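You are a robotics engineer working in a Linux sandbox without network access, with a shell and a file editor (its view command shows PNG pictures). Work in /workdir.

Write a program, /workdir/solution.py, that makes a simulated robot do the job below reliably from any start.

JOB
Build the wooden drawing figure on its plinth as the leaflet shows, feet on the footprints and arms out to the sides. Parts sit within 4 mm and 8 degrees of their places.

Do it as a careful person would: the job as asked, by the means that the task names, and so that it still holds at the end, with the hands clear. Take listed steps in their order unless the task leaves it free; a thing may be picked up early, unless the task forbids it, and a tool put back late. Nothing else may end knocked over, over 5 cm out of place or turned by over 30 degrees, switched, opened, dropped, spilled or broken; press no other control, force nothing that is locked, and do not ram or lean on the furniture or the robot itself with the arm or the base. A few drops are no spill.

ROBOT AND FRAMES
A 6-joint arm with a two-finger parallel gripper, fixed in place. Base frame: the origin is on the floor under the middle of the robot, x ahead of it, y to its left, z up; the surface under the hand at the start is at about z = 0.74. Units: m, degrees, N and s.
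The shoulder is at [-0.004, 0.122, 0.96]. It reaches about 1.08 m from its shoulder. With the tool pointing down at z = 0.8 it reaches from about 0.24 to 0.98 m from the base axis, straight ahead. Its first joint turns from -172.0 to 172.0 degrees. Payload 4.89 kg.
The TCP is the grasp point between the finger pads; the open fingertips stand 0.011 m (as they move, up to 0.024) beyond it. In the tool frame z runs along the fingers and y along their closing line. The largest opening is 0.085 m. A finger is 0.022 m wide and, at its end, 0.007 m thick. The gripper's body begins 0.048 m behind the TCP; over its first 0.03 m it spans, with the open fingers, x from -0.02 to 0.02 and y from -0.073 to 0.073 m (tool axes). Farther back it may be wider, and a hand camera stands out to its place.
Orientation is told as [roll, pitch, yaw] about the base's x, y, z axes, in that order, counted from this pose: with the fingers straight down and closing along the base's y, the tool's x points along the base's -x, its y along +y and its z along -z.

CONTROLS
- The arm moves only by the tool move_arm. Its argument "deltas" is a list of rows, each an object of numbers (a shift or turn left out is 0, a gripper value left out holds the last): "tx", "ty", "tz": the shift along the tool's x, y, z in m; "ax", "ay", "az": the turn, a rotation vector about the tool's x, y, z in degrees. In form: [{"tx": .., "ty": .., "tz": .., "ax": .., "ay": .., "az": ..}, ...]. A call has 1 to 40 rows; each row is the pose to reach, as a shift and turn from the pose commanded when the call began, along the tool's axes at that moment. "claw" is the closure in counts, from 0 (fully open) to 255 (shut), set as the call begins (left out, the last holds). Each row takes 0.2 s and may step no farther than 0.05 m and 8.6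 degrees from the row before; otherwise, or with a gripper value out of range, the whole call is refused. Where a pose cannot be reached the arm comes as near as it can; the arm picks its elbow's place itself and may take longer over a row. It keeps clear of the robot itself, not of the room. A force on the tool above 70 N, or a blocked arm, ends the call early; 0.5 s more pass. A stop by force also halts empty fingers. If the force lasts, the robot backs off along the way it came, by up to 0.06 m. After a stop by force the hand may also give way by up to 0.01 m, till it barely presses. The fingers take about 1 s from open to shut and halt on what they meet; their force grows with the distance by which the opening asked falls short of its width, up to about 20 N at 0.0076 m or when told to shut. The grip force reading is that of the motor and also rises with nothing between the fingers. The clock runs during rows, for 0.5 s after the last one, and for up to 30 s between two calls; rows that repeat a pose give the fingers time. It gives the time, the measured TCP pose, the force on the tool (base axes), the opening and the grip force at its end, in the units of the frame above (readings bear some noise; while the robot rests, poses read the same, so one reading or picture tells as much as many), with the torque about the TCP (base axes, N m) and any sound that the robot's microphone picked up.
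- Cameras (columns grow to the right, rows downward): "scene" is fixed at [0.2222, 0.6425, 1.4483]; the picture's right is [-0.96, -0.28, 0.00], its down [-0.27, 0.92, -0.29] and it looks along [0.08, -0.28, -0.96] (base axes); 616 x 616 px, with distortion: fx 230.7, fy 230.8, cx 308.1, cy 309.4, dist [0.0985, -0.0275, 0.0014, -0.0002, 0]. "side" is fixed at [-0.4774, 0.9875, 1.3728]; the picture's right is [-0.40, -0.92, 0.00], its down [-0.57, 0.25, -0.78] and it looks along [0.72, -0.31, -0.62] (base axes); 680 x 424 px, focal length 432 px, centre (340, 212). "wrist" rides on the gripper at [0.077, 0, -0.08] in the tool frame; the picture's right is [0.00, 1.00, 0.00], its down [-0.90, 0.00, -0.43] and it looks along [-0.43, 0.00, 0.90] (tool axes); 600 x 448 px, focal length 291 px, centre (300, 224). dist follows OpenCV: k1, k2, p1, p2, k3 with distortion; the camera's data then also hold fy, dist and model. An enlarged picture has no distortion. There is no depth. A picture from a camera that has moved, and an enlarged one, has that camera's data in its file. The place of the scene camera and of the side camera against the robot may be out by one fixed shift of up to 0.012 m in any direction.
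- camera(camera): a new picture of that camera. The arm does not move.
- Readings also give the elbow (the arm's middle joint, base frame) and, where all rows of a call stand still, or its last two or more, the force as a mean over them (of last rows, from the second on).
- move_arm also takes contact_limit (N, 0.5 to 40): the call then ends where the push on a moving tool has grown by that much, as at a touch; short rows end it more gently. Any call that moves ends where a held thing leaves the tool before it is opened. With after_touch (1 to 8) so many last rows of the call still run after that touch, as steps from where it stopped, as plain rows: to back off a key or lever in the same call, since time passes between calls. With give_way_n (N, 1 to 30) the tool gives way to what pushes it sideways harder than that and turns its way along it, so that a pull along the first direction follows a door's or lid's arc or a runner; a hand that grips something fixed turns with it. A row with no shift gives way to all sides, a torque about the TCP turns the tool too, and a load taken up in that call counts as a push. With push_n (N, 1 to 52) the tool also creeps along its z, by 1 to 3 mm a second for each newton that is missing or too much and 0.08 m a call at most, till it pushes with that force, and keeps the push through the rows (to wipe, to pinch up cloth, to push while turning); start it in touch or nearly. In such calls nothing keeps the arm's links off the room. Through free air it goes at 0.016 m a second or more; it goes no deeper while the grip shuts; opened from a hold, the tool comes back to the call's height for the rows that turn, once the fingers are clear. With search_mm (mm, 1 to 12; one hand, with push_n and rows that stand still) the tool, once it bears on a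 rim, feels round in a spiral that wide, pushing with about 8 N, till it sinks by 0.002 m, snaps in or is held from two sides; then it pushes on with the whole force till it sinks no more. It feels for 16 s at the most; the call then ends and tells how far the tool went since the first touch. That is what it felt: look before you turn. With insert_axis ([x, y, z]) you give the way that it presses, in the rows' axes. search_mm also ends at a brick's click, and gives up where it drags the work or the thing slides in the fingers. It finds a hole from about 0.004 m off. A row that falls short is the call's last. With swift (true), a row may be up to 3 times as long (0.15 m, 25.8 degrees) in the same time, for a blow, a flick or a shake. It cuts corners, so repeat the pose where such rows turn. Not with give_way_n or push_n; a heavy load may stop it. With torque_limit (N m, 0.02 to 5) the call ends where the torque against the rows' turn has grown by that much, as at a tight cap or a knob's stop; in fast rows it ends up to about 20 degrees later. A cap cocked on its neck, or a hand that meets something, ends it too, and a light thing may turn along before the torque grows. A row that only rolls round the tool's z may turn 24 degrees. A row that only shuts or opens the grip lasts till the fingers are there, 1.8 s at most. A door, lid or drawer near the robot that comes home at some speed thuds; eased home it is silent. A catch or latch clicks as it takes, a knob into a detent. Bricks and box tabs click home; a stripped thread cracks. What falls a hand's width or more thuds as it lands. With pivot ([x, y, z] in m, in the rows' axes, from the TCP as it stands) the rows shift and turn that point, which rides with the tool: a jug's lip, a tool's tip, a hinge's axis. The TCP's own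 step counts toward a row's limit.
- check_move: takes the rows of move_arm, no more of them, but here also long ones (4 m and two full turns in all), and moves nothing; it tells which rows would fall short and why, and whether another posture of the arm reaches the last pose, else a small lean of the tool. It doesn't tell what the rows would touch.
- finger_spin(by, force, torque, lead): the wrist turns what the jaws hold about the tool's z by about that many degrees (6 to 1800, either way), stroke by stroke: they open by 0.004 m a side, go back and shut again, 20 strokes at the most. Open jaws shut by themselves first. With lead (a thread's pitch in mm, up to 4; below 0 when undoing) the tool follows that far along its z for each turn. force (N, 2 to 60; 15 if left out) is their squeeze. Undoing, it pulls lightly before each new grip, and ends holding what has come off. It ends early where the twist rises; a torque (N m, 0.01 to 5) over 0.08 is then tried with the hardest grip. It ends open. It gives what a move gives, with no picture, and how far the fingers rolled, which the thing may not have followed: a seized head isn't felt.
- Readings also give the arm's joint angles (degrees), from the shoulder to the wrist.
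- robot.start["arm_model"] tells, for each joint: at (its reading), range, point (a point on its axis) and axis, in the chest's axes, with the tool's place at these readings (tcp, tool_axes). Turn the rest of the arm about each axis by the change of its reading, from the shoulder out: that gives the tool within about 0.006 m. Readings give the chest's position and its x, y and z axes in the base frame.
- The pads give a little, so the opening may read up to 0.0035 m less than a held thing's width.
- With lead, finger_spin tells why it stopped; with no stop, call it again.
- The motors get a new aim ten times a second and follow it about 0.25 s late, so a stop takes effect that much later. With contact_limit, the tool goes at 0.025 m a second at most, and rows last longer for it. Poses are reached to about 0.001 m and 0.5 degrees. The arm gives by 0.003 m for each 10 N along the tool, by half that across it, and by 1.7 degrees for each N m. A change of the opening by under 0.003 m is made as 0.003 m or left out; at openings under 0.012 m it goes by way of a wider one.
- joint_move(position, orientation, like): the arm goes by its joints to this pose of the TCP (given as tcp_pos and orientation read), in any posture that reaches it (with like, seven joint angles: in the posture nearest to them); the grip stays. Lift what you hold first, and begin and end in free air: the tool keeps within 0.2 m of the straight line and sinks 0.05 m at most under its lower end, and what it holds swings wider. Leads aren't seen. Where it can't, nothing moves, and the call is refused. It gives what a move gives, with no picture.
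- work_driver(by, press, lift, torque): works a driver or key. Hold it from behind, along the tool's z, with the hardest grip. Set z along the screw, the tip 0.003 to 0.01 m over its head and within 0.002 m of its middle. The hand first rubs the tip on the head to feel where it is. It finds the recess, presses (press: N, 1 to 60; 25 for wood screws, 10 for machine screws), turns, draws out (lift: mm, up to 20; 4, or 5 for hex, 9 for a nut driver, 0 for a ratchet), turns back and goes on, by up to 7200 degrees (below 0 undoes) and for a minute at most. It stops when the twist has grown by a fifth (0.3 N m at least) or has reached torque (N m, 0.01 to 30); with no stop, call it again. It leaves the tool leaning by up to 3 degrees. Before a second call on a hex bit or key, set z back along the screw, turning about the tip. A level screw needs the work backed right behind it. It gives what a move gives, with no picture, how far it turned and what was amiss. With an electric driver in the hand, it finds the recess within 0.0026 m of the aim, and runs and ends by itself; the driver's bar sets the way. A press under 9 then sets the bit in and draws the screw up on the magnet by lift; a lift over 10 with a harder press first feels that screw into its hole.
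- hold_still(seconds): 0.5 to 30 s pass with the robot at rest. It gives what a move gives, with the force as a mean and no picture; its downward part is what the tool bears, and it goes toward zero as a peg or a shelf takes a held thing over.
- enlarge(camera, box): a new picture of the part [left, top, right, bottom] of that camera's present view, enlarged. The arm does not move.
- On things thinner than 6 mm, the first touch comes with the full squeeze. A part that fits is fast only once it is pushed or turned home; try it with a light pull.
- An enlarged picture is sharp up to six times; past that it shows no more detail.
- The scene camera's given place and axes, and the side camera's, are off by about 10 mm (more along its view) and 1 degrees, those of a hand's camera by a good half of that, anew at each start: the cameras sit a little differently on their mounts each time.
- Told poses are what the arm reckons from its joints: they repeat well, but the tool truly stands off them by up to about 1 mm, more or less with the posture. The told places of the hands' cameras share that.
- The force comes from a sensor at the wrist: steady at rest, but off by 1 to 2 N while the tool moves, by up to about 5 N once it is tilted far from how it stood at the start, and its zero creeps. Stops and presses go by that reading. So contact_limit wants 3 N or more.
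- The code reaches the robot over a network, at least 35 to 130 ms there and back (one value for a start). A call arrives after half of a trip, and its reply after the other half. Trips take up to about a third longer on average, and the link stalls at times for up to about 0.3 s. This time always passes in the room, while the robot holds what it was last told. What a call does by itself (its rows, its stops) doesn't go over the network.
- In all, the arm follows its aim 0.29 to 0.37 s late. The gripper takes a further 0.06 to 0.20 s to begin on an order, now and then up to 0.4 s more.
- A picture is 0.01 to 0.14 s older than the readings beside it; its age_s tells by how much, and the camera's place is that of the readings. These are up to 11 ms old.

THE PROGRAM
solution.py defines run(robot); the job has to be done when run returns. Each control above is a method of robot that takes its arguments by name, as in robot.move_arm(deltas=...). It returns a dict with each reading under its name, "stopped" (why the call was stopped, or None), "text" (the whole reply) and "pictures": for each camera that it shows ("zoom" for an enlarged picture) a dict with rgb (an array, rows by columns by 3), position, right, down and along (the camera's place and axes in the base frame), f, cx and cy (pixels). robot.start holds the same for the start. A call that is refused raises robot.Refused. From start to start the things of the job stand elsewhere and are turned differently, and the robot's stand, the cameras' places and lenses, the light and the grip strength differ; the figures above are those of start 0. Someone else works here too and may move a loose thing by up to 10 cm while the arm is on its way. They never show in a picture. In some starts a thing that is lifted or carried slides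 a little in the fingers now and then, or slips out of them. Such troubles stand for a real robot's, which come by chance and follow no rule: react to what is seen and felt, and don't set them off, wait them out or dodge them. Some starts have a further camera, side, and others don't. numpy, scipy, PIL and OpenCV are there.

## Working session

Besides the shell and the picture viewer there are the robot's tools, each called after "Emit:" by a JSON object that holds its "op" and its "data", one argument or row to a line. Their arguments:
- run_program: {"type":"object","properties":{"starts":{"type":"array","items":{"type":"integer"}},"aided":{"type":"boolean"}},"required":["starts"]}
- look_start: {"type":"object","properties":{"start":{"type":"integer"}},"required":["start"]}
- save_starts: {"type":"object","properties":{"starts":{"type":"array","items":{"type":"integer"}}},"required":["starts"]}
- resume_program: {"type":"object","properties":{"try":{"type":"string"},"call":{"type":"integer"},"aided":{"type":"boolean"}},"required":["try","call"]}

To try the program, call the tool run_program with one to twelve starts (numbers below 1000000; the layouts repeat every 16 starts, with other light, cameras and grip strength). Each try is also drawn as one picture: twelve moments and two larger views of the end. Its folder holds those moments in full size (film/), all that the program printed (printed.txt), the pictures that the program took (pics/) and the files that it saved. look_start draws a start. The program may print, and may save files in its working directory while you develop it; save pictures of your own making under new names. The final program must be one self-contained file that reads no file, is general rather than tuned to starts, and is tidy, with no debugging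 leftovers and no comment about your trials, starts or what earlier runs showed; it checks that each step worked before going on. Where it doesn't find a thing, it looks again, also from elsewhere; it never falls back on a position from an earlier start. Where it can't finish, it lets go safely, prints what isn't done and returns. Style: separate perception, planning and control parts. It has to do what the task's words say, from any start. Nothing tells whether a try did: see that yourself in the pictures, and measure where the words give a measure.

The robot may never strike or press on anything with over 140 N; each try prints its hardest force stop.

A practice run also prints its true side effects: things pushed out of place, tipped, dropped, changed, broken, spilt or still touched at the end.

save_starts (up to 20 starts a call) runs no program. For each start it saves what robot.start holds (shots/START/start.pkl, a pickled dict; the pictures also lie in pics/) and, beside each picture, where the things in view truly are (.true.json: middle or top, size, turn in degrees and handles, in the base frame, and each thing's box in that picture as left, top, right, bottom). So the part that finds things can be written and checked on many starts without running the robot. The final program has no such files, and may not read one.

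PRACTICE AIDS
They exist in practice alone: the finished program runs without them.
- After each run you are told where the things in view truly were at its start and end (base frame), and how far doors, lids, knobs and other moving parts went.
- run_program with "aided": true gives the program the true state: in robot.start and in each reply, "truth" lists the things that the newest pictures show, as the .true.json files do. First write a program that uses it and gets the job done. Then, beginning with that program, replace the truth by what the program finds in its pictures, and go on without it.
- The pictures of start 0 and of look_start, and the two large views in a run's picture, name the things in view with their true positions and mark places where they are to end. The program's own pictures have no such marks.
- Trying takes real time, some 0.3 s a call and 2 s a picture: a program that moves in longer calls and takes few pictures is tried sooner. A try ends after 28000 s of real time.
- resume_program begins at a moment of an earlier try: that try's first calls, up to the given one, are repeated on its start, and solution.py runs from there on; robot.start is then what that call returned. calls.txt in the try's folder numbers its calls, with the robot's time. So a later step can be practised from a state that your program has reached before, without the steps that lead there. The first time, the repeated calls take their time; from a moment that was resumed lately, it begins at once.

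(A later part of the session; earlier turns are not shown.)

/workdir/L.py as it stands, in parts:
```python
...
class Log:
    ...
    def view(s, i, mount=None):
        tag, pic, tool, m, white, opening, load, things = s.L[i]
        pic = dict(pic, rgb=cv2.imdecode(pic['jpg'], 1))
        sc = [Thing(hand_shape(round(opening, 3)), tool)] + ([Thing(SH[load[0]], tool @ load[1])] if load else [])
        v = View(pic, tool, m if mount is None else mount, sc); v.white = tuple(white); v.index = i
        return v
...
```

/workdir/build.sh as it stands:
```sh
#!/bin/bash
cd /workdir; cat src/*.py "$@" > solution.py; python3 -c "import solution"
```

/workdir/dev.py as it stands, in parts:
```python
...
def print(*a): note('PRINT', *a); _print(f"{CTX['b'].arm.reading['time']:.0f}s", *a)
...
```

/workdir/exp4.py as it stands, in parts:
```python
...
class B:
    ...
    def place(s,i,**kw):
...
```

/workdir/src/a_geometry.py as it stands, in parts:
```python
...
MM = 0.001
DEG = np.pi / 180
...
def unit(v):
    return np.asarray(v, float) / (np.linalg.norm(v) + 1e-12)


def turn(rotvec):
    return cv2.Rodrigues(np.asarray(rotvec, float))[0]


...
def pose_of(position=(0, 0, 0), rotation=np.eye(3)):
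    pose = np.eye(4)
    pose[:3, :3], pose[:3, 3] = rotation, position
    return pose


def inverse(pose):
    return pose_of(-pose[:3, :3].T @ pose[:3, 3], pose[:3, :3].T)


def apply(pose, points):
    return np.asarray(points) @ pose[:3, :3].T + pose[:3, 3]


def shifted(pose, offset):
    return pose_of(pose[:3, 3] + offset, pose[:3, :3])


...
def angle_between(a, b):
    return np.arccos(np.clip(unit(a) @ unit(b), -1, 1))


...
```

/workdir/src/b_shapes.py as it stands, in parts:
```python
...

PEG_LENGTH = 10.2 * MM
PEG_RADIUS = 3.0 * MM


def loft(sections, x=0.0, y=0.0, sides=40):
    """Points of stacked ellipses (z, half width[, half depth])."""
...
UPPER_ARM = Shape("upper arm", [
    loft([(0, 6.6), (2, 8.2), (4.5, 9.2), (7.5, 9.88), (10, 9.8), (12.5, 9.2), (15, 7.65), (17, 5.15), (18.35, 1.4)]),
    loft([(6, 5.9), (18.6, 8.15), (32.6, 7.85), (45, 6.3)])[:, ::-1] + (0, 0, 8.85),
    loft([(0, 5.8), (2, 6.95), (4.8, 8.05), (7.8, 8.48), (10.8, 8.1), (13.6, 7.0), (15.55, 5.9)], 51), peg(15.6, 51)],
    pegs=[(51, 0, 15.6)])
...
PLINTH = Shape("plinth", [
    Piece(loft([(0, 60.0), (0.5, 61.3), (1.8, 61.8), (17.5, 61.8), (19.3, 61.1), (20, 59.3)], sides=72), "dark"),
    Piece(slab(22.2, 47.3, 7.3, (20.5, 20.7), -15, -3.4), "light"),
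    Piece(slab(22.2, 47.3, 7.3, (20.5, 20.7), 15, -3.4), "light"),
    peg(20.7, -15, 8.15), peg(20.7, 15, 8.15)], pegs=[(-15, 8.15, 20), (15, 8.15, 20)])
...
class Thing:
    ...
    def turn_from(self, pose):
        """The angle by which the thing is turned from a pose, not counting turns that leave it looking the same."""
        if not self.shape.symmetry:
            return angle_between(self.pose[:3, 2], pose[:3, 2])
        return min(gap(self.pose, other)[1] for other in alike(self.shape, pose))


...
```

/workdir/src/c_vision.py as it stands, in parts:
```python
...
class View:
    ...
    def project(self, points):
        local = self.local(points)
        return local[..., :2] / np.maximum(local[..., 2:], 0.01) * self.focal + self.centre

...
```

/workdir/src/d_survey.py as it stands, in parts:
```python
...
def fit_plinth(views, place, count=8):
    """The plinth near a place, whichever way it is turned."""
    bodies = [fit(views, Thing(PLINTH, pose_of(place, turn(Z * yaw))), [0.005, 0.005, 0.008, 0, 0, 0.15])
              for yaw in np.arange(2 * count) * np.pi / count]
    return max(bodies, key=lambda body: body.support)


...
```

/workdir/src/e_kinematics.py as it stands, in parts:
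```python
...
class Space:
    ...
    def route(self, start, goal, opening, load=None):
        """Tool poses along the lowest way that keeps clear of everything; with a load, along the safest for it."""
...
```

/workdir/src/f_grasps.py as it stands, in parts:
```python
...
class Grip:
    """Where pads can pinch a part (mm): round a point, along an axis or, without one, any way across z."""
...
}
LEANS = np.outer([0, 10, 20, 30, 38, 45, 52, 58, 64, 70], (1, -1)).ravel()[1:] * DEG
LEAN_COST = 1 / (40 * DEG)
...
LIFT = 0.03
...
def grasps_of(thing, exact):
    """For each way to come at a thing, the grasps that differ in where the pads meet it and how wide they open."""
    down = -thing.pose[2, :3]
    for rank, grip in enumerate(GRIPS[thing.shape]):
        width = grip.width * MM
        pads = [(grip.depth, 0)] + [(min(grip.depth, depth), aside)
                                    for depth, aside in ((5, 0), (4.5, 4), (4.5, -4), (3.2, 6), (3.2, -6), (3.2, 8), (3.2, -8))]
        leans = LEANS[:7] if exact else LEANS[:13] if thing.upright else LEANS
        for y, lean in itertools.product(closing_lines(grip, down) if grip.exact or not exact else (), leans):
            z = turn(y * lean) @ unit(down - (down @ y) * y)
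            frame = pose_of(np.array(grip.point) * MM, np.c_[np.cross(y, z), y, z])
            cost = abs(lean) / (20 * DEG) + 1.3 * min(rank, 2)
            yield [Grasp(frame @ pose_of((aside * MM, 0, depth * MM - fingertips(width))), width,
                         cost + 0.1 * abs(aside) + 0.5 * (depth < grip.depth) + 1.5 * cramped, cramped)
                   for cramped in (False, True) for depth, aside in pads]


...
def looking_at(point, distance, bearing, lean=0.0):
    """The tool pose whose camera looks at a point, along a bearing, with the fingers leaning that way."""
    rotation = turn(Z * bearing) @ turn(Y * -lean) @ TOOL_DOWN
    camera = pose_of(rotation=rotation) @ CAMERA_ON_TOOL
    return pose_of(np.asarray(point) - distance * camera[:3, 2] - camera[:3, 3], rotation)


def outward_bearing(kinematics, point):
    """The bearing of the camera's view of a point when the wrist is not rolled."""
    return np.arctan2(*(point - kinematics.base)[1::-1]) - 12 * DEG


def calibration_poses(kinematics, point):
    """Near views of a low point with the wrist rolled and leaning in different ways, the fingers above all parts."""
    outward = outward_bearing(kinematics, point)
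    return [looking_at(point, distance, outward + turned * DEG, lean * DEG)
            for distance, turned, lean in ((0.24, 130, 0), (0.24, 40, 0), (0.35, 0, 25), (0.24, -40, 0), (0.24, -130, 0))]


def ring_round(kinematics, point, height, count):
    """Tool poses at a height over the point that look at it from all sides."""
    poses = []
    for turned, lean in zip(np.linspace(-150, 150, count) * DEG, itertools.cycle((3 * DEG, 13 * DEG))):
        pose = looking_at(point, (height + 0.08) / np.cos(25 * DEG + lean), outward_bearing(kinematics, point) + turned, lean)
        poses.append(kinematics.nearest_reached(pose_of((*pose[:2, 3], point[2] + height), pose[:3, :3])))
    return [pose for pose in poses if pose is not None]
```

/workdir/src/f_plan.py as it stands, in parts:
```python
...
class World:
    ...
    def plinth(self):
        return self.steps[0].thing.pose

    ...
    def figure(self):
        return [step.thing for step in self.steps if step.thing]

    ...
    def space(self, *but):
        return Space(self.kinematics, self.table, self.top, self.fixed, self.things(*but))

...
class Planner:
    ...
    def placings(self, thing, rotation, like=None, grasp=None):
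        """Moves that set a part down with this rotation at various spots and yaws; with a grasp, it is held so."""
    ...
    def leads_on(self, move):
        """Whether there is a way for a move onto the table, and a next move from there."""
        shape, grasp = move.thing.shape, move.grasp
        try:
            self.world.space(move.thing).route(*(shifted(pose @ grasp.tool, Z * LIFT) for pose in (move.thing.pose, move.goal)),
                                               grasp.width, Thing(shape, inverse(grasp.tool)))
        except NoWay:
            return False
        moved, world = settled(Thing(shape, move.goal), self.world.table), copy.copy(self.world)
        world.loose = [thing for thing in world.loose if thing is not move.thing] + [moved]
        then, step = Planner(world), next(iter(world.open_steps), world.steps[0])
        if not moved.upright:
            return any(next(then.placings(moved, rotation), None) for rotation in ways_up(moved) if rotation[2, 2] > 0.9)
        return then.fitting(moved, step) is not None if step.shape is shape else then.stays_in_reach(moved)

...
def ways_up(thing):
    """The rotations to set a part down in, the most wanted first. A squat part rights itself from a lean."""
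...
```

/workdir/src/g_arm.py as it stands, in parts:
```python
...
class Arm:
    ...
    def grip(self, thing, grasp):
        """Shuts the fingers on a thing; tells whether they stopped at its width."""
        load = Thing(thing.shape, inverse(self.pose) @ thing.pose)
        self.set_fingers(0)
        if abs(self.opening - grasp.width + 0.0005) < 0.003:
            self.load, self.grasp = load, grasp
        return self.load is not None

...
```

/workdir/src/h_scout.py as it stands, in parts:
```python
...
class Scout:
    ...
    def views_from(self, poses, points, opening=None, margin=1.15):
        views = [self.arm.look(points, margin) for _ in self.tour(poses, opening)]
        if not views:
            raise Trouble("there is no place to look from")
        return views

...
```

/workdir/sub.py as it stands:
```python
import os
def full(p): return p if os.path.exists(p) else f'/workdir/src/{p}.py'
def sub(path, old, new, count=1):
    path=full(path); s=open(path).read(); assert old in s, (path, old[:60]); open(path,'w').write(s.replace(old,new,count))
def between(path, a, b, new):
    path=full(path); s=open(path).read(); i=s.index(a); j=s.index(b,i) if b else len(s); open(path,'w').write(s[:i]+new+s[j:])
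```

```bash
cd /workdir && sed -n 1,230p src/d_survey.py; cat src/e_kinematics.py
```

```text
# ======================================================================================
# Perception, part 2: what is on the table
# ======================================================================================

BOARD_HEIGHT = 0.012
LEAFLET_SIZE = (0.43, 0.34)


def level_grid(centre, half, cell, height):
    """Points of a level square: rows run along y, columns along x."""
    steps = np.arange(-round(half / cell), round(half / cell) + 1) * cell
    x, y = np.meshgrid(centre[0] + steps, centre[1] + steps)
    return np.dstack([x, y, np.full_like(x, height)])


def in_sight(view, points, behind=()):
    """Which points of a grid the picture shows, past the hand and the given things."""
    hidden = cv2.dilate(view.silhouette(view.screens), np.ones((15, 15), np.uint8))
    hidden |= cv2.dilate(view.silhouette(behind), np.ones((7, 7), np.uint8))
    pixels = view.project(points)
    return view.contains(pixels, 2) & (view.local(points)[..., 2] > 0.03) & (view.sample(hidden, pixels) == 0)


def plinth_places(view, table):
    """Where the picture shows a dark disc with a light middle, the likeliest first."""
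    cell = 4 * MM
    grid = level_grid(view.pose[:3, 3], 0.9, cell, table + 0.015)
    light, seen = view.sample(view.tones(1)[..., 0], view.project(grid)), in_sight(view, grid)
    middle, score = cv2.GaussianBlur(light, (0, 0), 0.012 / cell), 0.0
    for angle in np.arange(0, 360, 15) * DEG:
        top, beside = (tuple(np.round(heading(angle)[:2] * radius / cell).astype(int)) for radius in (0.047, 0.076))
        on_top, both_seen = np.roll(light, top, (0, 1)), np.roll(seen, top, (0, 1)) & np.roll(seen, beside, (0, 1))
        score += both_seen * np.clip(np.minimum(np.roll(light, beside, (0, 1)), middle) - on_top, -0.3, 0.3) / 7.2
    score = cv2.GaussianBlur(score, (0, 0), 1.5)
    peaks = (score == ndimage.maximum_filter(score, 15)) & (score > 0.5)
    return [(*grid[peaks][k][:2], table) for k in np.argsort(-score[peaks])[:3]]


def fit_plinth(views, place, count=8):
    """The plinth near a place, whichever way it is turned."""
    bodies = [fit(views, Thing(PLINTH, pose_of(place, turn(Z * yaw))), [0.005, 0.005, 0.008, 0, 0, 0.15])
              for yaw in np.arange(2 * count) * np.pi / count]
    return max(bodies, key=lambda body: body.support)


def table_white(views, plinth):
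    """The logarithm of the table's colour where it is lit, from the ground round the plinth."""
    grid = level_grid(plinth[:3, 3], 0.16, 8 * MM, plinth[2, 3])
    colours = np.concatenate([view.sample(view.rgb, view.project(grid))[in_sight(view, grid)] for view in views])
    tones = np.log(colours + 8.0)
    return tuple(np.median(tones[tones[:, 2] > np.median(tones[:, 2])], 0))


def wood_map(view, known):
    """How wooden each pixel is and whether it counts; wide wooden areas are furniture, and known things are left out."""
    wood = woodness(view.tones(0.7)).astype(np.float32)
    wide = cv2.morphologyEx((wood > 0.4).astype(np.uint8), cv2.MORPH_OPEN, np.ones((45, 45), np.uint8))
    wood[cv2.dilate(wide, np.ones((25, 25), np.uint8)) > 0] = 0
    hidden = cv2.dilate(view.silhouette(view.screens), np.ones((15, 15), np.uint8))
    hidden |= cv2.dilate(view.silhouette(known), np.ones((5, 5), np.uint8))
    return np.dstack([wood, np.ones_like(wood)]) * (1 - hidden[..., None].astype(np.float32))


def look_up(view, image, points):
    """The image's values where the points show, and zeros where they don't."""
    pixels = np.where(view.local(points)[..., 2:] > 0.03, view.project(points), -9.0)
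    return cv2.remap(image, pixels.astype(np.float32), None, cv2.INTER_LINEAR, borderMode=cv2.BORDER_CONSTANT)


class Finder:
    """Finds loose parts in pictures taken from several sides, as rough guesses for each."""
    CELL = 2 * MM
    FLOORS = (0, BOARD_HEIGHT, PLINTH.pegs[0, 2])
    LEVELS = (0.007, 0.014, 0.021, 0.028)

    def __init__(self, views, table, known, shapes):
        self.views, self.table, self.shapes = views, table, shapes
        self.maps = [wood_map(view, known) for view in views]

    def bulk(self, centre, half):
        """A level grid, and for each of its points how well the pictures agree that wood stands there."""
        grid, bulk = level_grid(centre, half, 4 * MM, self.table), 0.0
        for level in self.LEVELS:
            seen = sum(look_up(view, image, grid + Z * level) for view, image in zip(self.views, self.maps))
            wood, count = np.moveaxis(seen, -1, 0)
            bulk += np.clip((wood - 1.1) / np.maximum(count - 0.9, 0.5) * 2 - 1, 0, 1) * (count > 1.5)
        return grid, bulk

    def guesses(self):
        for shape in self.shapes:
            for index, rest in enumerate(shape.rests):
                turns = 18 if index else 18 // shape.symmetry if shape.symmetry else 1
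                for k in range(turns):
                    yield shape, pose_of(rotation=turn(Z * k * 20 * DEG)) @ rest

    def matches(self, seed):
        """For each way that a part may stand near the seed, the wooden area that it explains, the largest first."""
        level, size, play, shift = 0.015, 61, 18, 10
        grid = level_grid(seed, (size + play) * self.CELL, self.CELL, self.table + level)
        shifts = level_grid((0, 0), shift * self.CELL, self.CELL, 0)
        sights, found = [], []
        for view, image in zip(self.views, self.maps):
            wood, count = np.moveaxis(look_up(view, image, grid), -1, 0)
            eye = view.pose[:3, 3] - grid[size + play, size + play]
            if count[size:-size, size:-size].mean() > 0.3 and np.hypot(*eye[:2]) < 1.5 * eye[2]:
                sights.append((eye, wood - 0.45 * count))
        for shape, pose in self.guesses() if len(sights) > 1 else ():
            scores = np.zeros((len(self.FLOORS), *shifts.shape[:2]))
            pieces = [apply(pose, piece.points) - Z * level for piece in shape.pieces]
            for eye, evidence in sights:
                flat = [(eye + (points - eye) * eye[2] / (eye[2] - points[:, 2:]))[:, :2] for points in pieces]
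                area = covered(evidence, [points / self.CELL for points in flat], play)
                for floor, score in zip(self.FLOORS, scores):
                    parallax = np.clip(eye[:2] / eye[2] * floor / self.CELL, shift - play, play - shift)
                    x, y = np.round(play - shift - parallax).astype(int)
                    score += area[y:y + len(score), x:x + len(score)]
            floor, y, x = np.unravel_index(scores.argmax(), scores.shape)
            found.append((scores.max() / len(sights) * self.CELL ** 2,
                          Thing(shape, shifted(pose, seed + shifts[y, x] + Z * self.FLOORS[floor]))))
        return sorted(found, key=lambda match: -match[0])

    def run(self, centre, half):
        """For each wooden thing in the square, a short list of what it may be."""
        grid, bulk = self.bulk(centre, half)
        bulk = cv2.GaussianBlur(bulk, (0, 0), 2.5)
        peaks = (bulk == ndimage.maximum_filter(bulk, 7)) & (bulk > 0.15)
        for seed in grid[peaks][np.argsort(-bulk[peaks])][:40]:
            matches = self.matches(seed) if self.bulk(seed, 0.016)[1].sum() > 5 else []
            if matches and matches[0][0] > 90 * MM ** 2:
                yield distinct([thing for area, thing in matches if area > 0.6 * matches[0][0]])
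                for view, image in zip(self.views, self.maps):
                    image[cv2.dilate(view.silhouette([matches[0][1]]), np.ones((5, 5), np.uint8)) > 0] = 0


def distinct(things):
    """The first few of each shape that differ in pose, upright ones always among them."""
    kept = []
    for thing in things:
        rivals = [other for other in kept if other.shape is thing.shape and other.upright == thing.upright]
        if len(rivals) < (2 if thing.upright else 4) and all(thing.turn_from(other.pose) > 35 * DEG for other in rivals):
            kept.append(thing)
    return kept


def covered(evidence, outlines, play):
    """The sum of the evidence under convex outlines, drawn round its middle, for each shift up to the play."""
    middle = len(evidence) // 2
    corners = np.clip(np.concatenate(outlines), play - middle + 1, middle - play - 1)
    low, high = np.floor(corners.min(0)).astype(int), np.ceil(corners.max(0)).astype(int) + 1
    mask = np.zeros((high - low)[::-1] * 3, np.uint8)
    for points in outlines:
        cv2.fillConvexPoly(mask, cv2.convexHull(np.round(((points - low) * 3 + 1) * 8).astype(np.int32)), 255, shift=3)
    mask = cv2.resize(mask, None, fx=1 / 3, fy=1 / 3, interpolation=cv2.INTER_AREA).astype(np.float32) / 255
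    (left, top), (right, bottom) = middle + low - play, middle + high + play
    return cv2.matchTemplate(np.ascontiguousarray(evidence[top:bottom, left:right]), mask, cv2.TM_CCORR)


def stereo_points(views):
    """Points in the room at which features of two pictures meet."""
    sift, features, points = cv2.SIFT_create(contrastThreshold=0.02), [], [np.zeros((0, 3))]
    for view in views:
        free = 1 - cv2.dilate(view.silhouette(view.screens), np.ones((15, 15), np.uint8))
        keys, looks = sift.detectAndCompute(cv2.cvtColor(view.rgb, cv2.COLOR_RGB2GRAY), free)
        if len(keys) > 1:
            rays = view.rays([key.pt for key in keys])
            features.append((view.pose[:3, 3], rays / np.linalg.norm(rays, axis=1)[:, None], looks))
    for (eye, rays, looks), (other_eye, other_rays, other_looks) in itertools.combinations(features, 2):
        pairs = [(best.queryIdx, best.trainIdx) for best, second in cv2.BFMatcher().knnMatch(looks, other_looks, 2)
                 if best.distance < 0.8 * second.distance]
        a, b = (some[np.array(pairs, int).reshape(-1, 2)[:, k]] for k, some in enumerate((rays, other_rays)))
        normals, base = np.cross(a, b), other_eye - eye
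        sines = np.linalg.norm(normals, axis=1) + 1e-9
        reach = np.sum(np.cross(base, b) * normals, 1) / sines ** 2
        good = (sines > 0.12) & (np.abs(normals @ base) / sines < 3 * MM) & (reach > 0.1) & (reach < 1.0)
        points.append((eye + a * reach[:, None])[good])
    return np.concatenate(points)


def find_leaflet(points, table):
    """The standing leaflet, from the steep plane that most raised points lie on, or None."""
    points, random, best = points[points[:, 2] > table + 0.025], np.random.default_rng(0), []
    for corners in random.choice(points, (400, 3)) if len(points) > 30 else ():
        normal = unit(np.cross(corners[1] - corners[0], corners[2] - corners[0]))
        on_it = points[np.abs((points - corners[0]) @ normal) < 5 * MM]
        if len(on_it) > len(best) and 0.05 < abs(normal[2]) < 0.85:
            best = on_it
    if len(best) < 30:
        return None
    best = best[cKDTree(best).query(best, 4)[0][:, -1] < 0.04]
    middle = best.mean(0)
    normal = np.linalg.svd(best - middle, full_matrices=False)[2][2]
    normal *= np.sign(normal[2])
    across = unit(np.cross(Z, normal))
    up = np.cross(normal, across)
    left, right = np.percentile((best - middle) @ across, (0.5, 99.5))
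    width, height = LEAFLET_SIZE
    sheet = [(x, y, z) for x in (min(right - width, left - 0.02), max(left + width, right + 0.02))
             for y in (0, height) for z in (0, 3 * MM)]
    return Thing(Shape("leaflet", [np.array(sheet) / MM]),
                 pose_of(middle - up * (middle[2] - table) / up[2], np.c_[across, up, normal]))


def survey_ground(views, table, parts, things):
    """Points on the low things among the parts, such as the peg board; bare places; and the top's corners."""
    cell, places = 5 * MM, np.array([part.middle[:2] for part in parts])
    grid = level_grid(places.mean(0), 0.6, cell, table + 0.6 * BOARD_HEIGHT)
    coloured, lit, count = np.zeros((3, *grid.shape[:2]), np.float32)
    for view in views:
        light, yellow, red = np.moveaxis(view.sample(view.tones(0.7), view.project(grid)), -1, 0)
        seen = in_sight(view, grid, things)
        coloured += seen & ((red > 0.09) | (yellow > 0.2))
        lit += seen & (np.abs(red) < 0.06) & (np.abs(yellow) < 0.1) & (light > -0.3)
        count += seen
    raised = ndimage.binary_opening(ndimage.gaussian_filter(coloured - 0.45 * count, 0.8) > 0.01, iterations=2)
    outside = -inset(grid[..., :2], np.r_[places, places + 0.01, places - (0.01, 0)])
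    clean = ndimage.binary_closing((lit > np.maximum(0.4 * count, 1)) | (outside < 0), iterations=3) & ~raised
    room = ndimage.distance_transform_edt(clean) * cell
    bare = ((room > 0.05) & (outside < 0.16))[::4, ::4]
    patches = ndimage.label(room > 0.02)[0]
    top = np.r_[grid[np.isin(patches, patches[(outside < 0) & (patches > 0)])][:, :2], places]
    return (grid[raised & (outside < 0.1)] * (1, 1, 0) + Z * (table + BOARD_HEIGHT),
            grid[::4, ::4][bare] * (1, 1, 0) + Z * table, top[ConvexHull(top).vertices])


def lengthwise(thing):
    """The rotation about the vertical that takes x along a thing's length, as seen from above."""
    length = np.linalg.svd((thing.points - thing.middle)[:, :2], full_matrices=False)[2][0]
    return turn(Z * np.arctan2(length[1], length[0]))


# ======================================================================================
# Planning, part 1: what the arm reaches, the room that it takes up, and its ways
# ======================================================================================

class Kinematics:
    """The arm in its elbow-up posture, with lengths from the robot's own model."""

    def __init__(self, start):
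        model = start["arm_model"]
        chest = pose_of(start["chest position"], np.array(start["chest axes"]).T)
        points = apply(chest, np.array(model["point"]))
        tcp = apply(chest, np.array(model["tcp"]))
        tool_z = chest[:3, :3] @ model["tool_axes"][2]
        lateral = chest[:3, :3] @ model["axis"][1]
        self.base = points[0]
        self.offsets = (points[[1, 3, 5]] - self.base) @ lateral
        flat = points - np.outer((points - self.base) @ lateral, lateral)
        self.upper, self.fore = np.linalg.norm(flat[3] - flat[1]), np.linalg.norm(flat[4] - flat[3])
        self.hand = (tcp - points[5]) @ tool_z
        self.wrist = np.linalg.norm(tcp - self.hand * tool_z - points[5])
        limits = np.array(model["range"])[[0, 1, 3, 4, 5, 6]] + np.outer([5, 5, 12, 8, 30, 8], (1, -1))
        limits[1, 0] = -4  # leaning farther back, the upper arm meets the robot's body
        limits[4, 0] = 30
        self.limits = np.radians(limits)

    def solve(self, tool):
        """Joint angles for a tool pose, or None if there are none."""
        z = tool[:3, 2]
        out = tool[:3, 3] - self.hand * z - self.base
        radius = np.hypot(out[0], out[1])
        if radius < self.offsets[2] + 0.05:
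            return None
        pan = np.arctan2(out[1], out[0]) - np.arcsin(self.offsets[2] / radius)
        radial, lateral = heading(pan), heading(pan + np.pi / 2)
        rise = np.arctan2(z @ radial, -z[2])
        axis = np.cos(rise) * radial + np.sin(rise) * Z
        r, h = out @ radial - self.wrist * np.cos(rise), out[2] - self.wrist * np.sin(rise)
        bend = (r * r + h * h - self.upper ** 2 - self.fore ** 2) / (2 * self.upper * self.fore)
        if abs(bend) > 1:
            return None
        bend = np.arccos(bend)
        lift = np.arctan2(r, h) - np.arctan2(self.fore * np.sin(bend), self.upper + self.fore * np.cos(bend))
        return np.array([pan, lift, bend, lift + bend + rise, np.arccos(z @ lateral),
                         np.arctan2(tool[:3, 1] @ axis, -tool[:3, 0] @ axis)])

    def reaches(self, tool):
        joints = self.solve(tool)
        return joints is not None and np.all((joints > self.limits[:, 0]) & (joints < self.limits[:, 1]))

    def forward(self, joints):
        """The tool's pose, and the links as capsules (end, end, radius)."""
        pan, lift, bend, pitch, lean, roll = joints
        radial, lateral = heading(pan), heading(pan + np.pi / 2)
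        rise = pitch - lift - bend
        axis, down = np.cos(rise) * radial + np.sin(rise) * Z, np.sin(rise) * radial - np.cos(rise) * Z
        z = np.cos(lean) * lateral + np.sin(lean) * down
        other = np.cos(lean) * down - np.sin(lean) * lateral
        x, y = -np.cos(roll) * axis - np.sin(roll) * other, np.sin(roll) * axis - np.cos(roll) * other
        elbow = self.base + self.upper * (np.sin(lift) * radial + np.cos(lift) * Z)
        inner = elbow + self.fore * (np.sin(lift + bend) * radial + np.cos(lift + bend) * Z) + self.offsets[1] * lateral
        wrist = inner + (self.offsets[2] - self.offsets[1]) * lateral
        crossing = wrist + self.wrist * axis
        tool = pose_of(crossing + self.hand * z, np.c_[x, y, z])
        return tool, [(self.base + self.offsets[0] * lateral, elbow + self.offsets[0] * lateral, 0.065),
                      (elbow + self.offsets[1] * lateral, inner, 0.055),
                      (inner - 0.025 * lateral, wrist + 0.01 * lateral, 0.048),
                      (wrist - 0.025 * axis, crossing, 0.048),
                      (crossing - 0.025 * z, tool[:3, 3] - 0.12 * z, 0.044),
                      (*apply(tool, [(0.082, -0.012, -0.09), (0.082, 0.012, -0.09)]), 0.028),
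                      (*apply(tool, [(0.03, 0, -0.11), (0.075, 0, -0.105)]), 0.022)]

    def nearest_reached(self, tool):
        """The pose moved toward the robot or away from it until it is in reach, or None."""
        inward = unit((self.base - tool[:3, 3]) * (1, 1, 0))
        poses = (shifted(tool, inward * k * 0.02) for k in sorted(range(-15, 16), key=abs))
        return next((pose for pose in poses if self.reaches(pose)), None)


class Space:
    """The table and what stands on it, as points that the arm has to keep clear of."""
    ROOMY = 0.025
    TIGHT = 0.003
    LINK_MARGIN = 0.008

    def __init__(self, kinematics, table, top, fixed, things):
        self.kinematics, self.table, self.top = kinematics, table, top
        self.points = np.concatenate([fixed] + [apply(thing.pose, thing.shape.skin(4 * MM)) for thing in things])
        self.points = self.points[np.argsort(-self.points[:, 2])]
        self.depths = -self.points[:, 2]

    def floor_under(self, thing):
        return max(self.table, thing.points[:, 2].min())

    def above(self, height):
        return self.points[:np.searchsorted(self.depths, -height)]

    def posture_clearance(self, joints, opening, load=None):
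        """The least distance from the arm, the hand and its load to anything, up to a little more than ROOMY."""
        tool, links = self.kinematics.forward(joints)
        least = 1.5 * self.ROOMY
        for start, end, radius in links:
            bottom = min(start[2], end[2]) - radius - self.LINK_MARGIN
            least = min(least, bottom - self.table)
            out, along = self.above(bottom - least) - start, end - start
            if len(out):
                out -= np.clip(out @ along / (along @ along), 0, 1)[:, None] * along
                least = min(least, np.sqrt(np.einsum("ij,ij->i", out, out).min()) - radius - self.LINK_MARGIN)
        bottom = hand_bottom(tool, opening)
        least = min(least, bottom - self.table + MM, box_clearance(apply(inverse(tool), self.above(bottom - least)),
                                                                   finger_boxes(opening)))
        if load is not None:
            pose, corners = tool @ load.pose, load.shape.points
            bottom = np.min(corners @ pose[2, :3]) + pose[2, 3]
            local = apply(inverse(pose), self.above(bottom - least))
            outside = np.maximum(corners.min(0) - local, local - corners.max(0)).max(1)
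            least = min(least, bottom - self.table, outside.min(initial=1.0))
        return least

    def clearance(self, tool, opening, load=None):
        if not self.kinematics.reaches(tool):
            return -1.0
        return self.posture_clearance(self.kinematics.solve(tool), opening, load)

    def way_through(self, stops, at_ends):
        """Postures about a centimetre apart through the tool poses, and the clearance that each should have."""
        postures, wanted = [], []
        for index, (start, end) in enumerate(zip(stops, stops[1:])):
            first, last = self.kinematics.solve(start), self.kinematics.solve(end)
            count = int(np.abs(last - first) @ (54, 54, 36, 22, 22, 34)) + 2
            sideways = np.linalg.norm((end - start)[:2, 3]) + 0.1 * gap(start, end)[1]
            room = np.clip(0.15 * sideways, 2 * self.TIGHT, self.ROOMY)
            postures += list(np.linspace(first, last, count + 1)[1:])
            wanted += [min(room, at_ends) if index in (0, len(stops) - 2) and sideways < 0.12 else room] * count
        return postures, wanted

    def drop_risk(self, postures, load):
        """A measure of how long the load is carried where a fall could take it off the table."""
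        places = np.array([apply(self.kinematics.forward(joints)[0], load.middle) for joints in postures[::-12]])
        scatter = 0.35 * np.maximum(places[:, 2] - self.table, 0) + 0.01
        return len(postures) * np.mean(np.exp(-np.maximum(inset(places[:, :2], self.top), 0) / scatter) + 0.04)

    def route(self, start, goal, opening, load=None):
        """Tool poses along the lowest way that keeps clear of everything; with a load, along the safest for it."""
        if self.kinematics.solve(start) is None or not self.kinematics.reaches(goal):
            raise NoWay("a pose is out of reach")
        at_ends = min(self.posture_clearance(self.kinematics.solve(pose), opening, load) for pose in (start, goal)) - MM
        far = load and np.dot(gap(start, goal), (1, 0.1)) > 0.15
        detours = itertools.chain(self.detours(start, goal), self.low_detours(start, goal) if far else ())
        ways = (self.way_through([start, *vias, goal], at_ends) for vias in detours
                if all(via is not None for via in vias))
        best, best_score = None, -np.inf
        for postures, wanted in sorted(ways, key=lambda way: self.drop_risk(way[0], load)) if far else ways:
            score = 1.0
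            for index in sorted(range(len(postures)), key=lambda index: index * 0.618 % 1):
                least = self.posture_clearance(postures[index], opening, load)
                if least < wanted[index]:
                    score = min(score, least / max(wanted[index], MM) if least > min(self.TIGHT, at_ends) else -np.inf)
                if score <= best_score:
                    break
            else:
                best, best_score = postures, score
            if best_score >= 1:
                break
        if best is None:
            raise NoWay("there is no clear way")
        return [self.kinematics.forward(joints)[0] for joints in best[:-1]] + [goal]

    def detours(self, start, goal):
        """Stops between two tool poses: none, then ever higher ones, then such that swerve on the way up or down."""
        def raised(pose, height, aside=0):
            rise = max(min(start[2, 3], goal[2, 3]) + height - pose[2, 3], 0)
            return self.kinematics.nearest_reached(shifted(pose, Z * rise + aside))

        yield []
        for height in (0.03, 0.06, 0.1, 0.15, 0.2, 0.26, 0.32, 0.4):
            first, last = raised(start, height), raised(goal, height)
            if first is None or last is None:
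                continue
            yield [first, last]
            middle = self.kinematics.forward((self.kinematics.solve(first) + self.kinematics.solve(last)) / 2)[0]
            for pull in (0.12, 0.24):
                drawn_in = shifted(middle, unit((self.kinematics.base - middle[:3, 3]) * (1, 1, 0)) * pull)
                if self.kinematics.reaches(drawn_in):
                    yield [first, drawn_in, last]
        for aside in (0.08 * heading(angle * DEG) for angle in range(0, 360, 45)):
            yield [raised(start, 0.1, aside), raised(start, 0.38, aside), raised(goal, 0.38)]
            yield [raised(start, 0.38), raised(goal, 0.38, aside), raised(goal, 0.1, aside)]

    def low_detours(self, start, goal):
        """Stops with which the hand turns and goes much of its way low over the table, and is high only briefly."""
        low, high = sorted((start, goal), key=lambda pose: pose[2, 3])
        along = (high - low)[:3, 3] * (1, 1, 0)
        for lift, share, aside, over in itertools.product((0.04, 0.09), (0, 0.4), (0, 0.07, -0.07), (0, 0.04)):
            place = low[:3, 3] + share * along + aside * unit(np.cross(Z, along)) + Z * lift
            top = max(high[2, 3] + over, place[2])
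            stops = [shifted(low, Z * lift), pose_of(place, high[:3, :3]), pose_of((*place[:2], top), high[:3, :3]),
                     shifted(high, Z * (top - high[2, 3]))]
            yield [self.kinematics.nearest_reached(stop) for stop in stops[::1 if low is start else -1]]


def box_clearance(local, boxes):
    """The least distance from points in the tool frame to the hand's boxes."""
    local = np.c_[np.abs(local[:, :2]), local[:, 2]]
    x, y, z = local[(local[:, 0] < 0.06) & (local[:, 1] < 0.115)].T[:, :, None]
    half, inner, outer, back, front = boxes.T
    return np.max([x - half, inner - y, y - outer, back - z, z - front], 0).min(initial=1.0)
```

```bash
cd /workdir && awk 'length>120 {print FILENAME":"FNR": "$0}' src/*.py; cat > q.py <<'E'
import ast,glob,re,collections
src=''.join(open(f).read() for f in sorted(glob.glob('src/*.py')))
t=ast.parse(src); defs=set()
for n in ast.walk(t):
    if isinstance(n,(ast.FunctionDef,ast.ClassDef)): defs.add(n.name)
    if isinstance(n,ast.alias): defs.add(n.asname or n.name)
    if isinstance(n,ast.Name) and isinstance(n.ctx,ast.Store): defs.add(n.id)
    if isinstance(n,ast.Attribute) and isinstance(n.ctx,ast.Store): defs.add(n.attr)
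used=collections.Counter()
for n in ast.walk(t):
    if isinstance(n,ast.Name) and isinstance(n.ctx,ast.Load): used[n.id]+=1
    if isinstance(n,ast.Attribute) and isinstance(n.ctx,ast.Load): used[n.attr]+=1
print([d for d in defs if not used[d]])
for f in ast.walk(t):
    if isinstance(f,ast.FunctionDef):
        st={n.id for n in ast.walk(f) if isinstance(n,ast.Name) and isinstance(n.ctx,ast.Store)}|{a.arg for a in f.args.args}
        ld={n.id for n in ast.walk(f) if isinstance(n,ast.Name) and isinstance(n.ctx,ast.Load)}
        if st-ld-{'_','self'}: print(f.name,st-ld-{'_','self'})
E
python3 q.py
```

```text
src/c_vision.py:83:     return np.clip(np.minimum.reduce([(yellow - 0.07) / 0.12, (yellow - red + 0.06) / 0.08, (0.72 - yellow) / 0.1]), 0, 1)
src/c_vision.py:292:             body.support, body.presence = (met[owner == index].sum() / (body.length + 1e-6) for met in (closely, roughly))
src/d_survey.py:55:     """How wooden each pixel is and whether it counts; wide wooden areas are furniture, and known things are left out."""
src/d_survey.py:140:         if len(rivals) < (2 if thing.upright else 4) and all(thing.turn_from(other.pose) > 35 * DEG for other in rivals):
src/d_survey.py:326:     slides = [pose_of(Z * shift * MM, turn(Y * angle * DEG)) for shift in (-3, 0, 3, 6, 10) for angle in range(-15, 16, 5)]
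src/d_survey.py:333:     shift, tilt = view.tool[:3, :3] @ (slid.pose - taken.pose)[:3, 3], angle_between(slid.pose[:3, 2], taken.pose[:3, 2])
src/d_survey.py:336:     return slid, slid.support > 0.75 and np.linalg.norm(shift[:2]) < 1.2 * MM and abs(shift[2]) < 8 * MM and tilt < 2.5 * DEG
src/f_grasps.py:27:     UPPER_ARM: [Grip((25, 0, 8.8), 16.1, Y, 6.3, True), Grip((24.8, 0, 8.3), 69.2, X, 5.5), Grip((25, 0, 8.8), 16.1, Z, 5),
src/f_grasps.py:95:                                     for depth, aside in ((5, 0), (4.5, 4), (4.5, -4), (3.2, 6), (3.2, -6), (3.2, 8), (3.2, -8))]
src/f_grasps.py:227:             for distance, turned, lean in ((0.24, 130, 0), (0.24, 40, 0), (0.35, 0, 25), (0.24, -40, 0), (0.24, -130, 0))]
src/f_grasps.py:234:         pose = looking_at(point, (height + 0.08) / np.cos(25 * DEG + lean), outward_bearing(kinematics, point) + turned, lean)
src/f_plan.py:44:         """The space for work on the table, with a wide berth round the figure; with turn_of, as it will be at that step."""
src/f_plan.py:128:         """The best way to take an upright part straight to its seat, with the camera on the seat's side of the figure."""
src/f_plan.py:143:         """The best way to set a part down in the open, as upright as can be and so that it can be taken on from there."""
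src/f_plan.py:173:             self.world.space(move.thing).route(*(shifted(pose @ grasp.tool, Z * LIFT) for pose in (move.thing.pose, move.goal)),
src/f_plan.py:181:             return any(next(then.placings(moved, rotation), None) for rotation in ways_up(moved) if rotation[2, 2] > 0.9)
src/g_arm.py:110:         pixels = np.array([(0, 0), whole.size]) if points is None else np.clip(whole.project(points) + 0.5, 0, whole.size)
src/h_scout.py:34:         """Close views of the points from beside a hovering pose, chosen so that the hand doesn't hide the wanted ones."""
src/h_scout.py:42:         place = kinematics.base * (1, 1, 0) + unit(out) * (radius or np.linalg.norm(out)) + Z * (self.world.table + self.HIGH)
src/h_scout.py:150:         views = self.views_from([looking_at(plinth.middle, 0.5, outward + turned * DEG, 12 * DEG) for turned in (-40, 40)],
src/h_scout.py:156:             body = fit_plinth(self.views_from(ring_round(world.kinematics, found.pose[:3, 3], self.HIGH, 3), found.points),
['PEG_RADIUS', '_', 'PEG_LENGTH', '__init__']
```

```bash
cd /workdir && cat > q.py <<'E'
from sub import *
sub('b_shapes','''PEG_LENGTH = 10.2 * MM
PEG_RADIUS = 3.0 * MM


''','')
sub('c_vision','''    return np.clip(np.minimum.reduce([(yellow - 0.07) / 0.12, (yellow - red + 0.06) / 0.08, (0.72 - yellow) / 0.1]), 0, 1)
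''','''    margins = [(yellow - 0.07) / 0.12, (yellow - red + 0.06) / 0.08, (0.72 - yellow) / 0.1]
    return np.clip(np.minimum.reduce(margins), 0, 1)
''')
sub('c_vision','''            body.support, body.presence = (met[owner == index].sum() / (body.length + 1e-6) for met in (closely, roughly))
''','''            body.support = closely[owner == index].sum() / (body.length + 1e-6)
            body.presence = roughly[owner == index].sum() / (body.length + 1e-6)
''')
sub('d_survey','How wooden each pixel is and whether it counts; wide wooden areas are furniture, and known things are left out.','How wooden each pixel is and whether it counts. Wide wooden areas are furniture; known things are left out.')
sub('d_survey','''        if len(rivals) < (2 if thing.upright else 4) and all(thing.turn_from(other.pose) > 35 * DEG for other in rivals):
''','''        differs = all(thing.turn_from(other.pose) > 35 * DEG for other in rivals)
        if differs and len(rivals) < (2 if thing.upright else 4):
''')
sub('d_survey','''    slides = [pose_of(Z * shift * MM, turn(Y * angle * DEG)) for shift in (-3, 0, 3, 6, 10) for angle in range(-15, 16, 5)]
''','''    slides = [pose_of(Z * shift * MM, turn(Y * angle * DEG))
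              for shift in (-3, 0, 3, 6, 10) for angle in range(-15, 16, 5)]
''')
sub('d_survey','''    shift, tilt = view.tool[:3, :3] @ (slid.pose - taken.pose)[:3, 3], angle_between(slid.pose[:3, 2], taken.pose[:3, 2])
    if max(gains) < 6 * MM or (np.linalg.norm(shift) < 1.5 * MM and tilt < 2.5 * DEG):
        return taken, taken.support > 0.5
    return slid, slid.support > 0.75 and np.linalg.norm(shift[:2]) < 1.2 * MM and abs(shift[2]) < 8 * MM and tilt < 2.5 * DEG
''','''    shift = view.tool[:3, :3] @ (slid.pose - taken.pose)[:3, 3]
    untilted = angle_between(slid.pose[:3, 2], taken.pose[:3, 2]) < 2.5 * DEG
    if max(gains) < 6 * MM or (untilted and np.linalg.norm(shift) < 1.5 * MM):
        return taken, taken.support > 0.5
    return slid, slid.support > 0.75 and untilted and np.linalg.norm(shift[:2]) < 1.2 * MM and abs(shift[2]) < 8 * MM
''')
sub('f_grasps','''    UPPER_ARM: [Grip((25, 0, 8.8), 16.1, Y, 6.3, True), Grip((24.8, 0, 8.3), 69.2, X, 5.5), Grip((25, 0, 8.8), 16.1, Z, 5),
                Grip((0, 0, 8.8), 19.5, Y, 5), Grip((51, 0, 7.8), 16.8, Y, 5)],
''','''    UPPER_ARM: [Grip((25, 0, 8.8), 16.1, Y, 6.3, True), Grip((24.8, 0, 8.3), 69.2, X, 5.5),
                Grip((25, 0, 8.8), 16.1, Z, 5), Grip((0, 0, 8.8), 19.5, Y, 5), Grip((51, 0, 7.8), 16.8, Y, 5)],
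''')
sub('f_grasps','''        pads = [(grip.depth, 0)] + [(min(grip.depth, depth), aside)
                                    for depth, aside in ((5, 0), (4.5, 4), (4.5, -4), (3.2, 6), (3.2, -6), (3.2, 8), (3.2, -8))]
''','''        pads = [(grip.depth, 0)] + [(min(grip.depth, depth), aside) for depth, aside in SHALLOW_PADS]
''')
sub('f_grasps','''LEANS = np.outer(''','''SHALLOW_PADS = ((5, 0), (4.5, 4), (4.5, -4), (3.2, 6), (3.2, -6), (3.2, 8), (3.2, -8))  # depth and sideways shift, mm
LEANS = np.outer(''')
sub('f_grasps','''    return [looking_at(point, distance, outward + turned * DEG, lean * DEG)
            for distance, turned, lean in ((0.24, 130, 0), (0.24, 40, 0), (0.35, 0, 25), (0.24, -40, 0), (0.24, -130, 0))]
''','''    sights = ((0.24, 130, 0), (0.24, 40, 0), (0.35, 0, 25), (0.24, -40, 0), (0.24, -130, 0))
    return [looking_at(point, distance, outward + turned * DEG, lean * DEG) for distance, turned, lean in sights]
''')
sub('f_grasps','''    poses = []
    for turned, lean in zip(np.linspace(-150, 150, count) * DEG, itertools.cycle((3 * DEG, 13 * DEG))):
        pose = looking_at(point, (height + 0.08) / np.cos(25 * DEG + lean), outward_bearing(kinematics, point) + turned, lean)
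''','''    poses, outward = [], outward_bearing(kinematics, point)
    for turned, lean in zip(np.linspace(-150, 150, count) * DEG, itertools.cycle((3 * DEG, 13 * DEG))):
        pose = looking_at(point, (height + 0.08) / np.cos(25 * DEG + lean), outward + turned, lean)
''')
sub('f_plan','The space for work on the table, with a wide berth round the figure; with turn_of, as it will be at that step.','The space with a wide berth round the figure; with turn_of, as it will be at that step.')
sub('f_plan',"The best way to take an upright part straight to its seat, with the camera on the seat's side of the figure.","The best way to take an upright part straight to its seat, the camera on the seat's side of the figure.")
sub('f_plan',"The best way to set a part down in the open, as upright as can be and so that it can be taken on from there.","The best way to set a part down in the open, as upright as can be, and to be taken on from there.")
sub('f_plan','''        shape, grasp = move.thing.shape, move.grasp
        try:
            self.world.space(move.thing).route(*(shifted(pose @ grasp.tool, Z * LIFT) for pose in (move.thing.pose, move.goal)),
                                               grasp.width, Thing(shape, inverse(grasp.tool)))
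''','''        shape, grasp = move.thing.shape, move.grasp
        start, end = (shifted(pose @ grasp.tool, Z * LIFT) for pose in (move.thing.pose, move.goal))
        try:
            self.world.space(move.thing).route(start, end, grasp.width, Thing(shape, inverse(grasp.tool)))
''')
sub('f_plan','''            return any(next(then.placings(moved, rotation), None) for rotation in ways_up(moved) if rotation[2, 2] > 0.9)
''','''            return any(next(then.placings(moved, way), None) for way in ways_up(moved) if way[2, 2] > 0.9)
''')
sub('g_arm','''        pixels = np.array([(0, 0), whole.size]) if points is None else np.clip(whole.project(points) + 0.5, 0, whole.size)
''','''        pixels = np.clip([(0, 0), whole.size] if points is None else whole.project(points) + 0.5, 0, whole.size)
''')
sub('h_scout',"Close views of the points from beside a hovering pose, chosen so that the hand doesn't hide the wanted ones.","Close views of the points from beside a hovering pose, in which the hand doesn't hide the wanted ones.")
sub('h_scout','''        place = kinematics.base * (1, 1, 0) + unit(out) * (radius or np.linalg.norm(out)) + Z * (self.world.table + self.HIGH)
''','''        place = kinematics.base + unit(out) * (radius or np.linalg.norm(out))
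        place[2] = self.world.table + self.HIGH
''')
sub('h_scout','''        views = self.views_from([looking_at(plinth.middle, 0.5, outward + turned * DEG, 12 * DEG) for turned in (-40, 40)],
                                apply(plinth.pose, PLINTH.points * 1.3))
''','''        poses = [looking_at(plinth.middle, 0.5, outward + turned * DEG, 12 * DEG) for turned in (-40, 40)]
        views = self.views_from(poses, apply(plinth.pose, PLINTH.points * 1.3))
''')
sub('h_scout','''            body = fit_plinth(self.views_from(ring_round(world.kinematics, found.pose[:3, 3], self.HIGH, 3), found.points),
                              found.pose[:3, 3])
''','''            views = self.views_from(ring_round(world.kinematics, found.pose[:3, 3], self.HIGH, 3), found.points)
            body = fit_plinth(views, found.pose[:3, 3])
''')
E
python3 q.py; awk 'length>120 {print FILENAME":"FNR": "$0}' src/*.py; head -12 src/b_shapes.py; ./build.sh dev.py
```

```text
# ======================================================================================
# The kit. Each shape is a union of convex pieces, given in mm. Its origin is the middle
# of its underside at the socket, z is up, and +y points to the figure's back.
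# ======================================================================================

def loft(sections, x=0.0, y=0.0, sides=40):
    """Points of stacked ellipses (z, half width[, half depth])."""
    a = np.arange(sides) * 2 * np.pi / sides
    return np.concatenate([np.c_[x + s[1] * np.cos(a), y + s[-1] * np.sin(a), np.full(sides, s[0])]
                           for s in sections])
```

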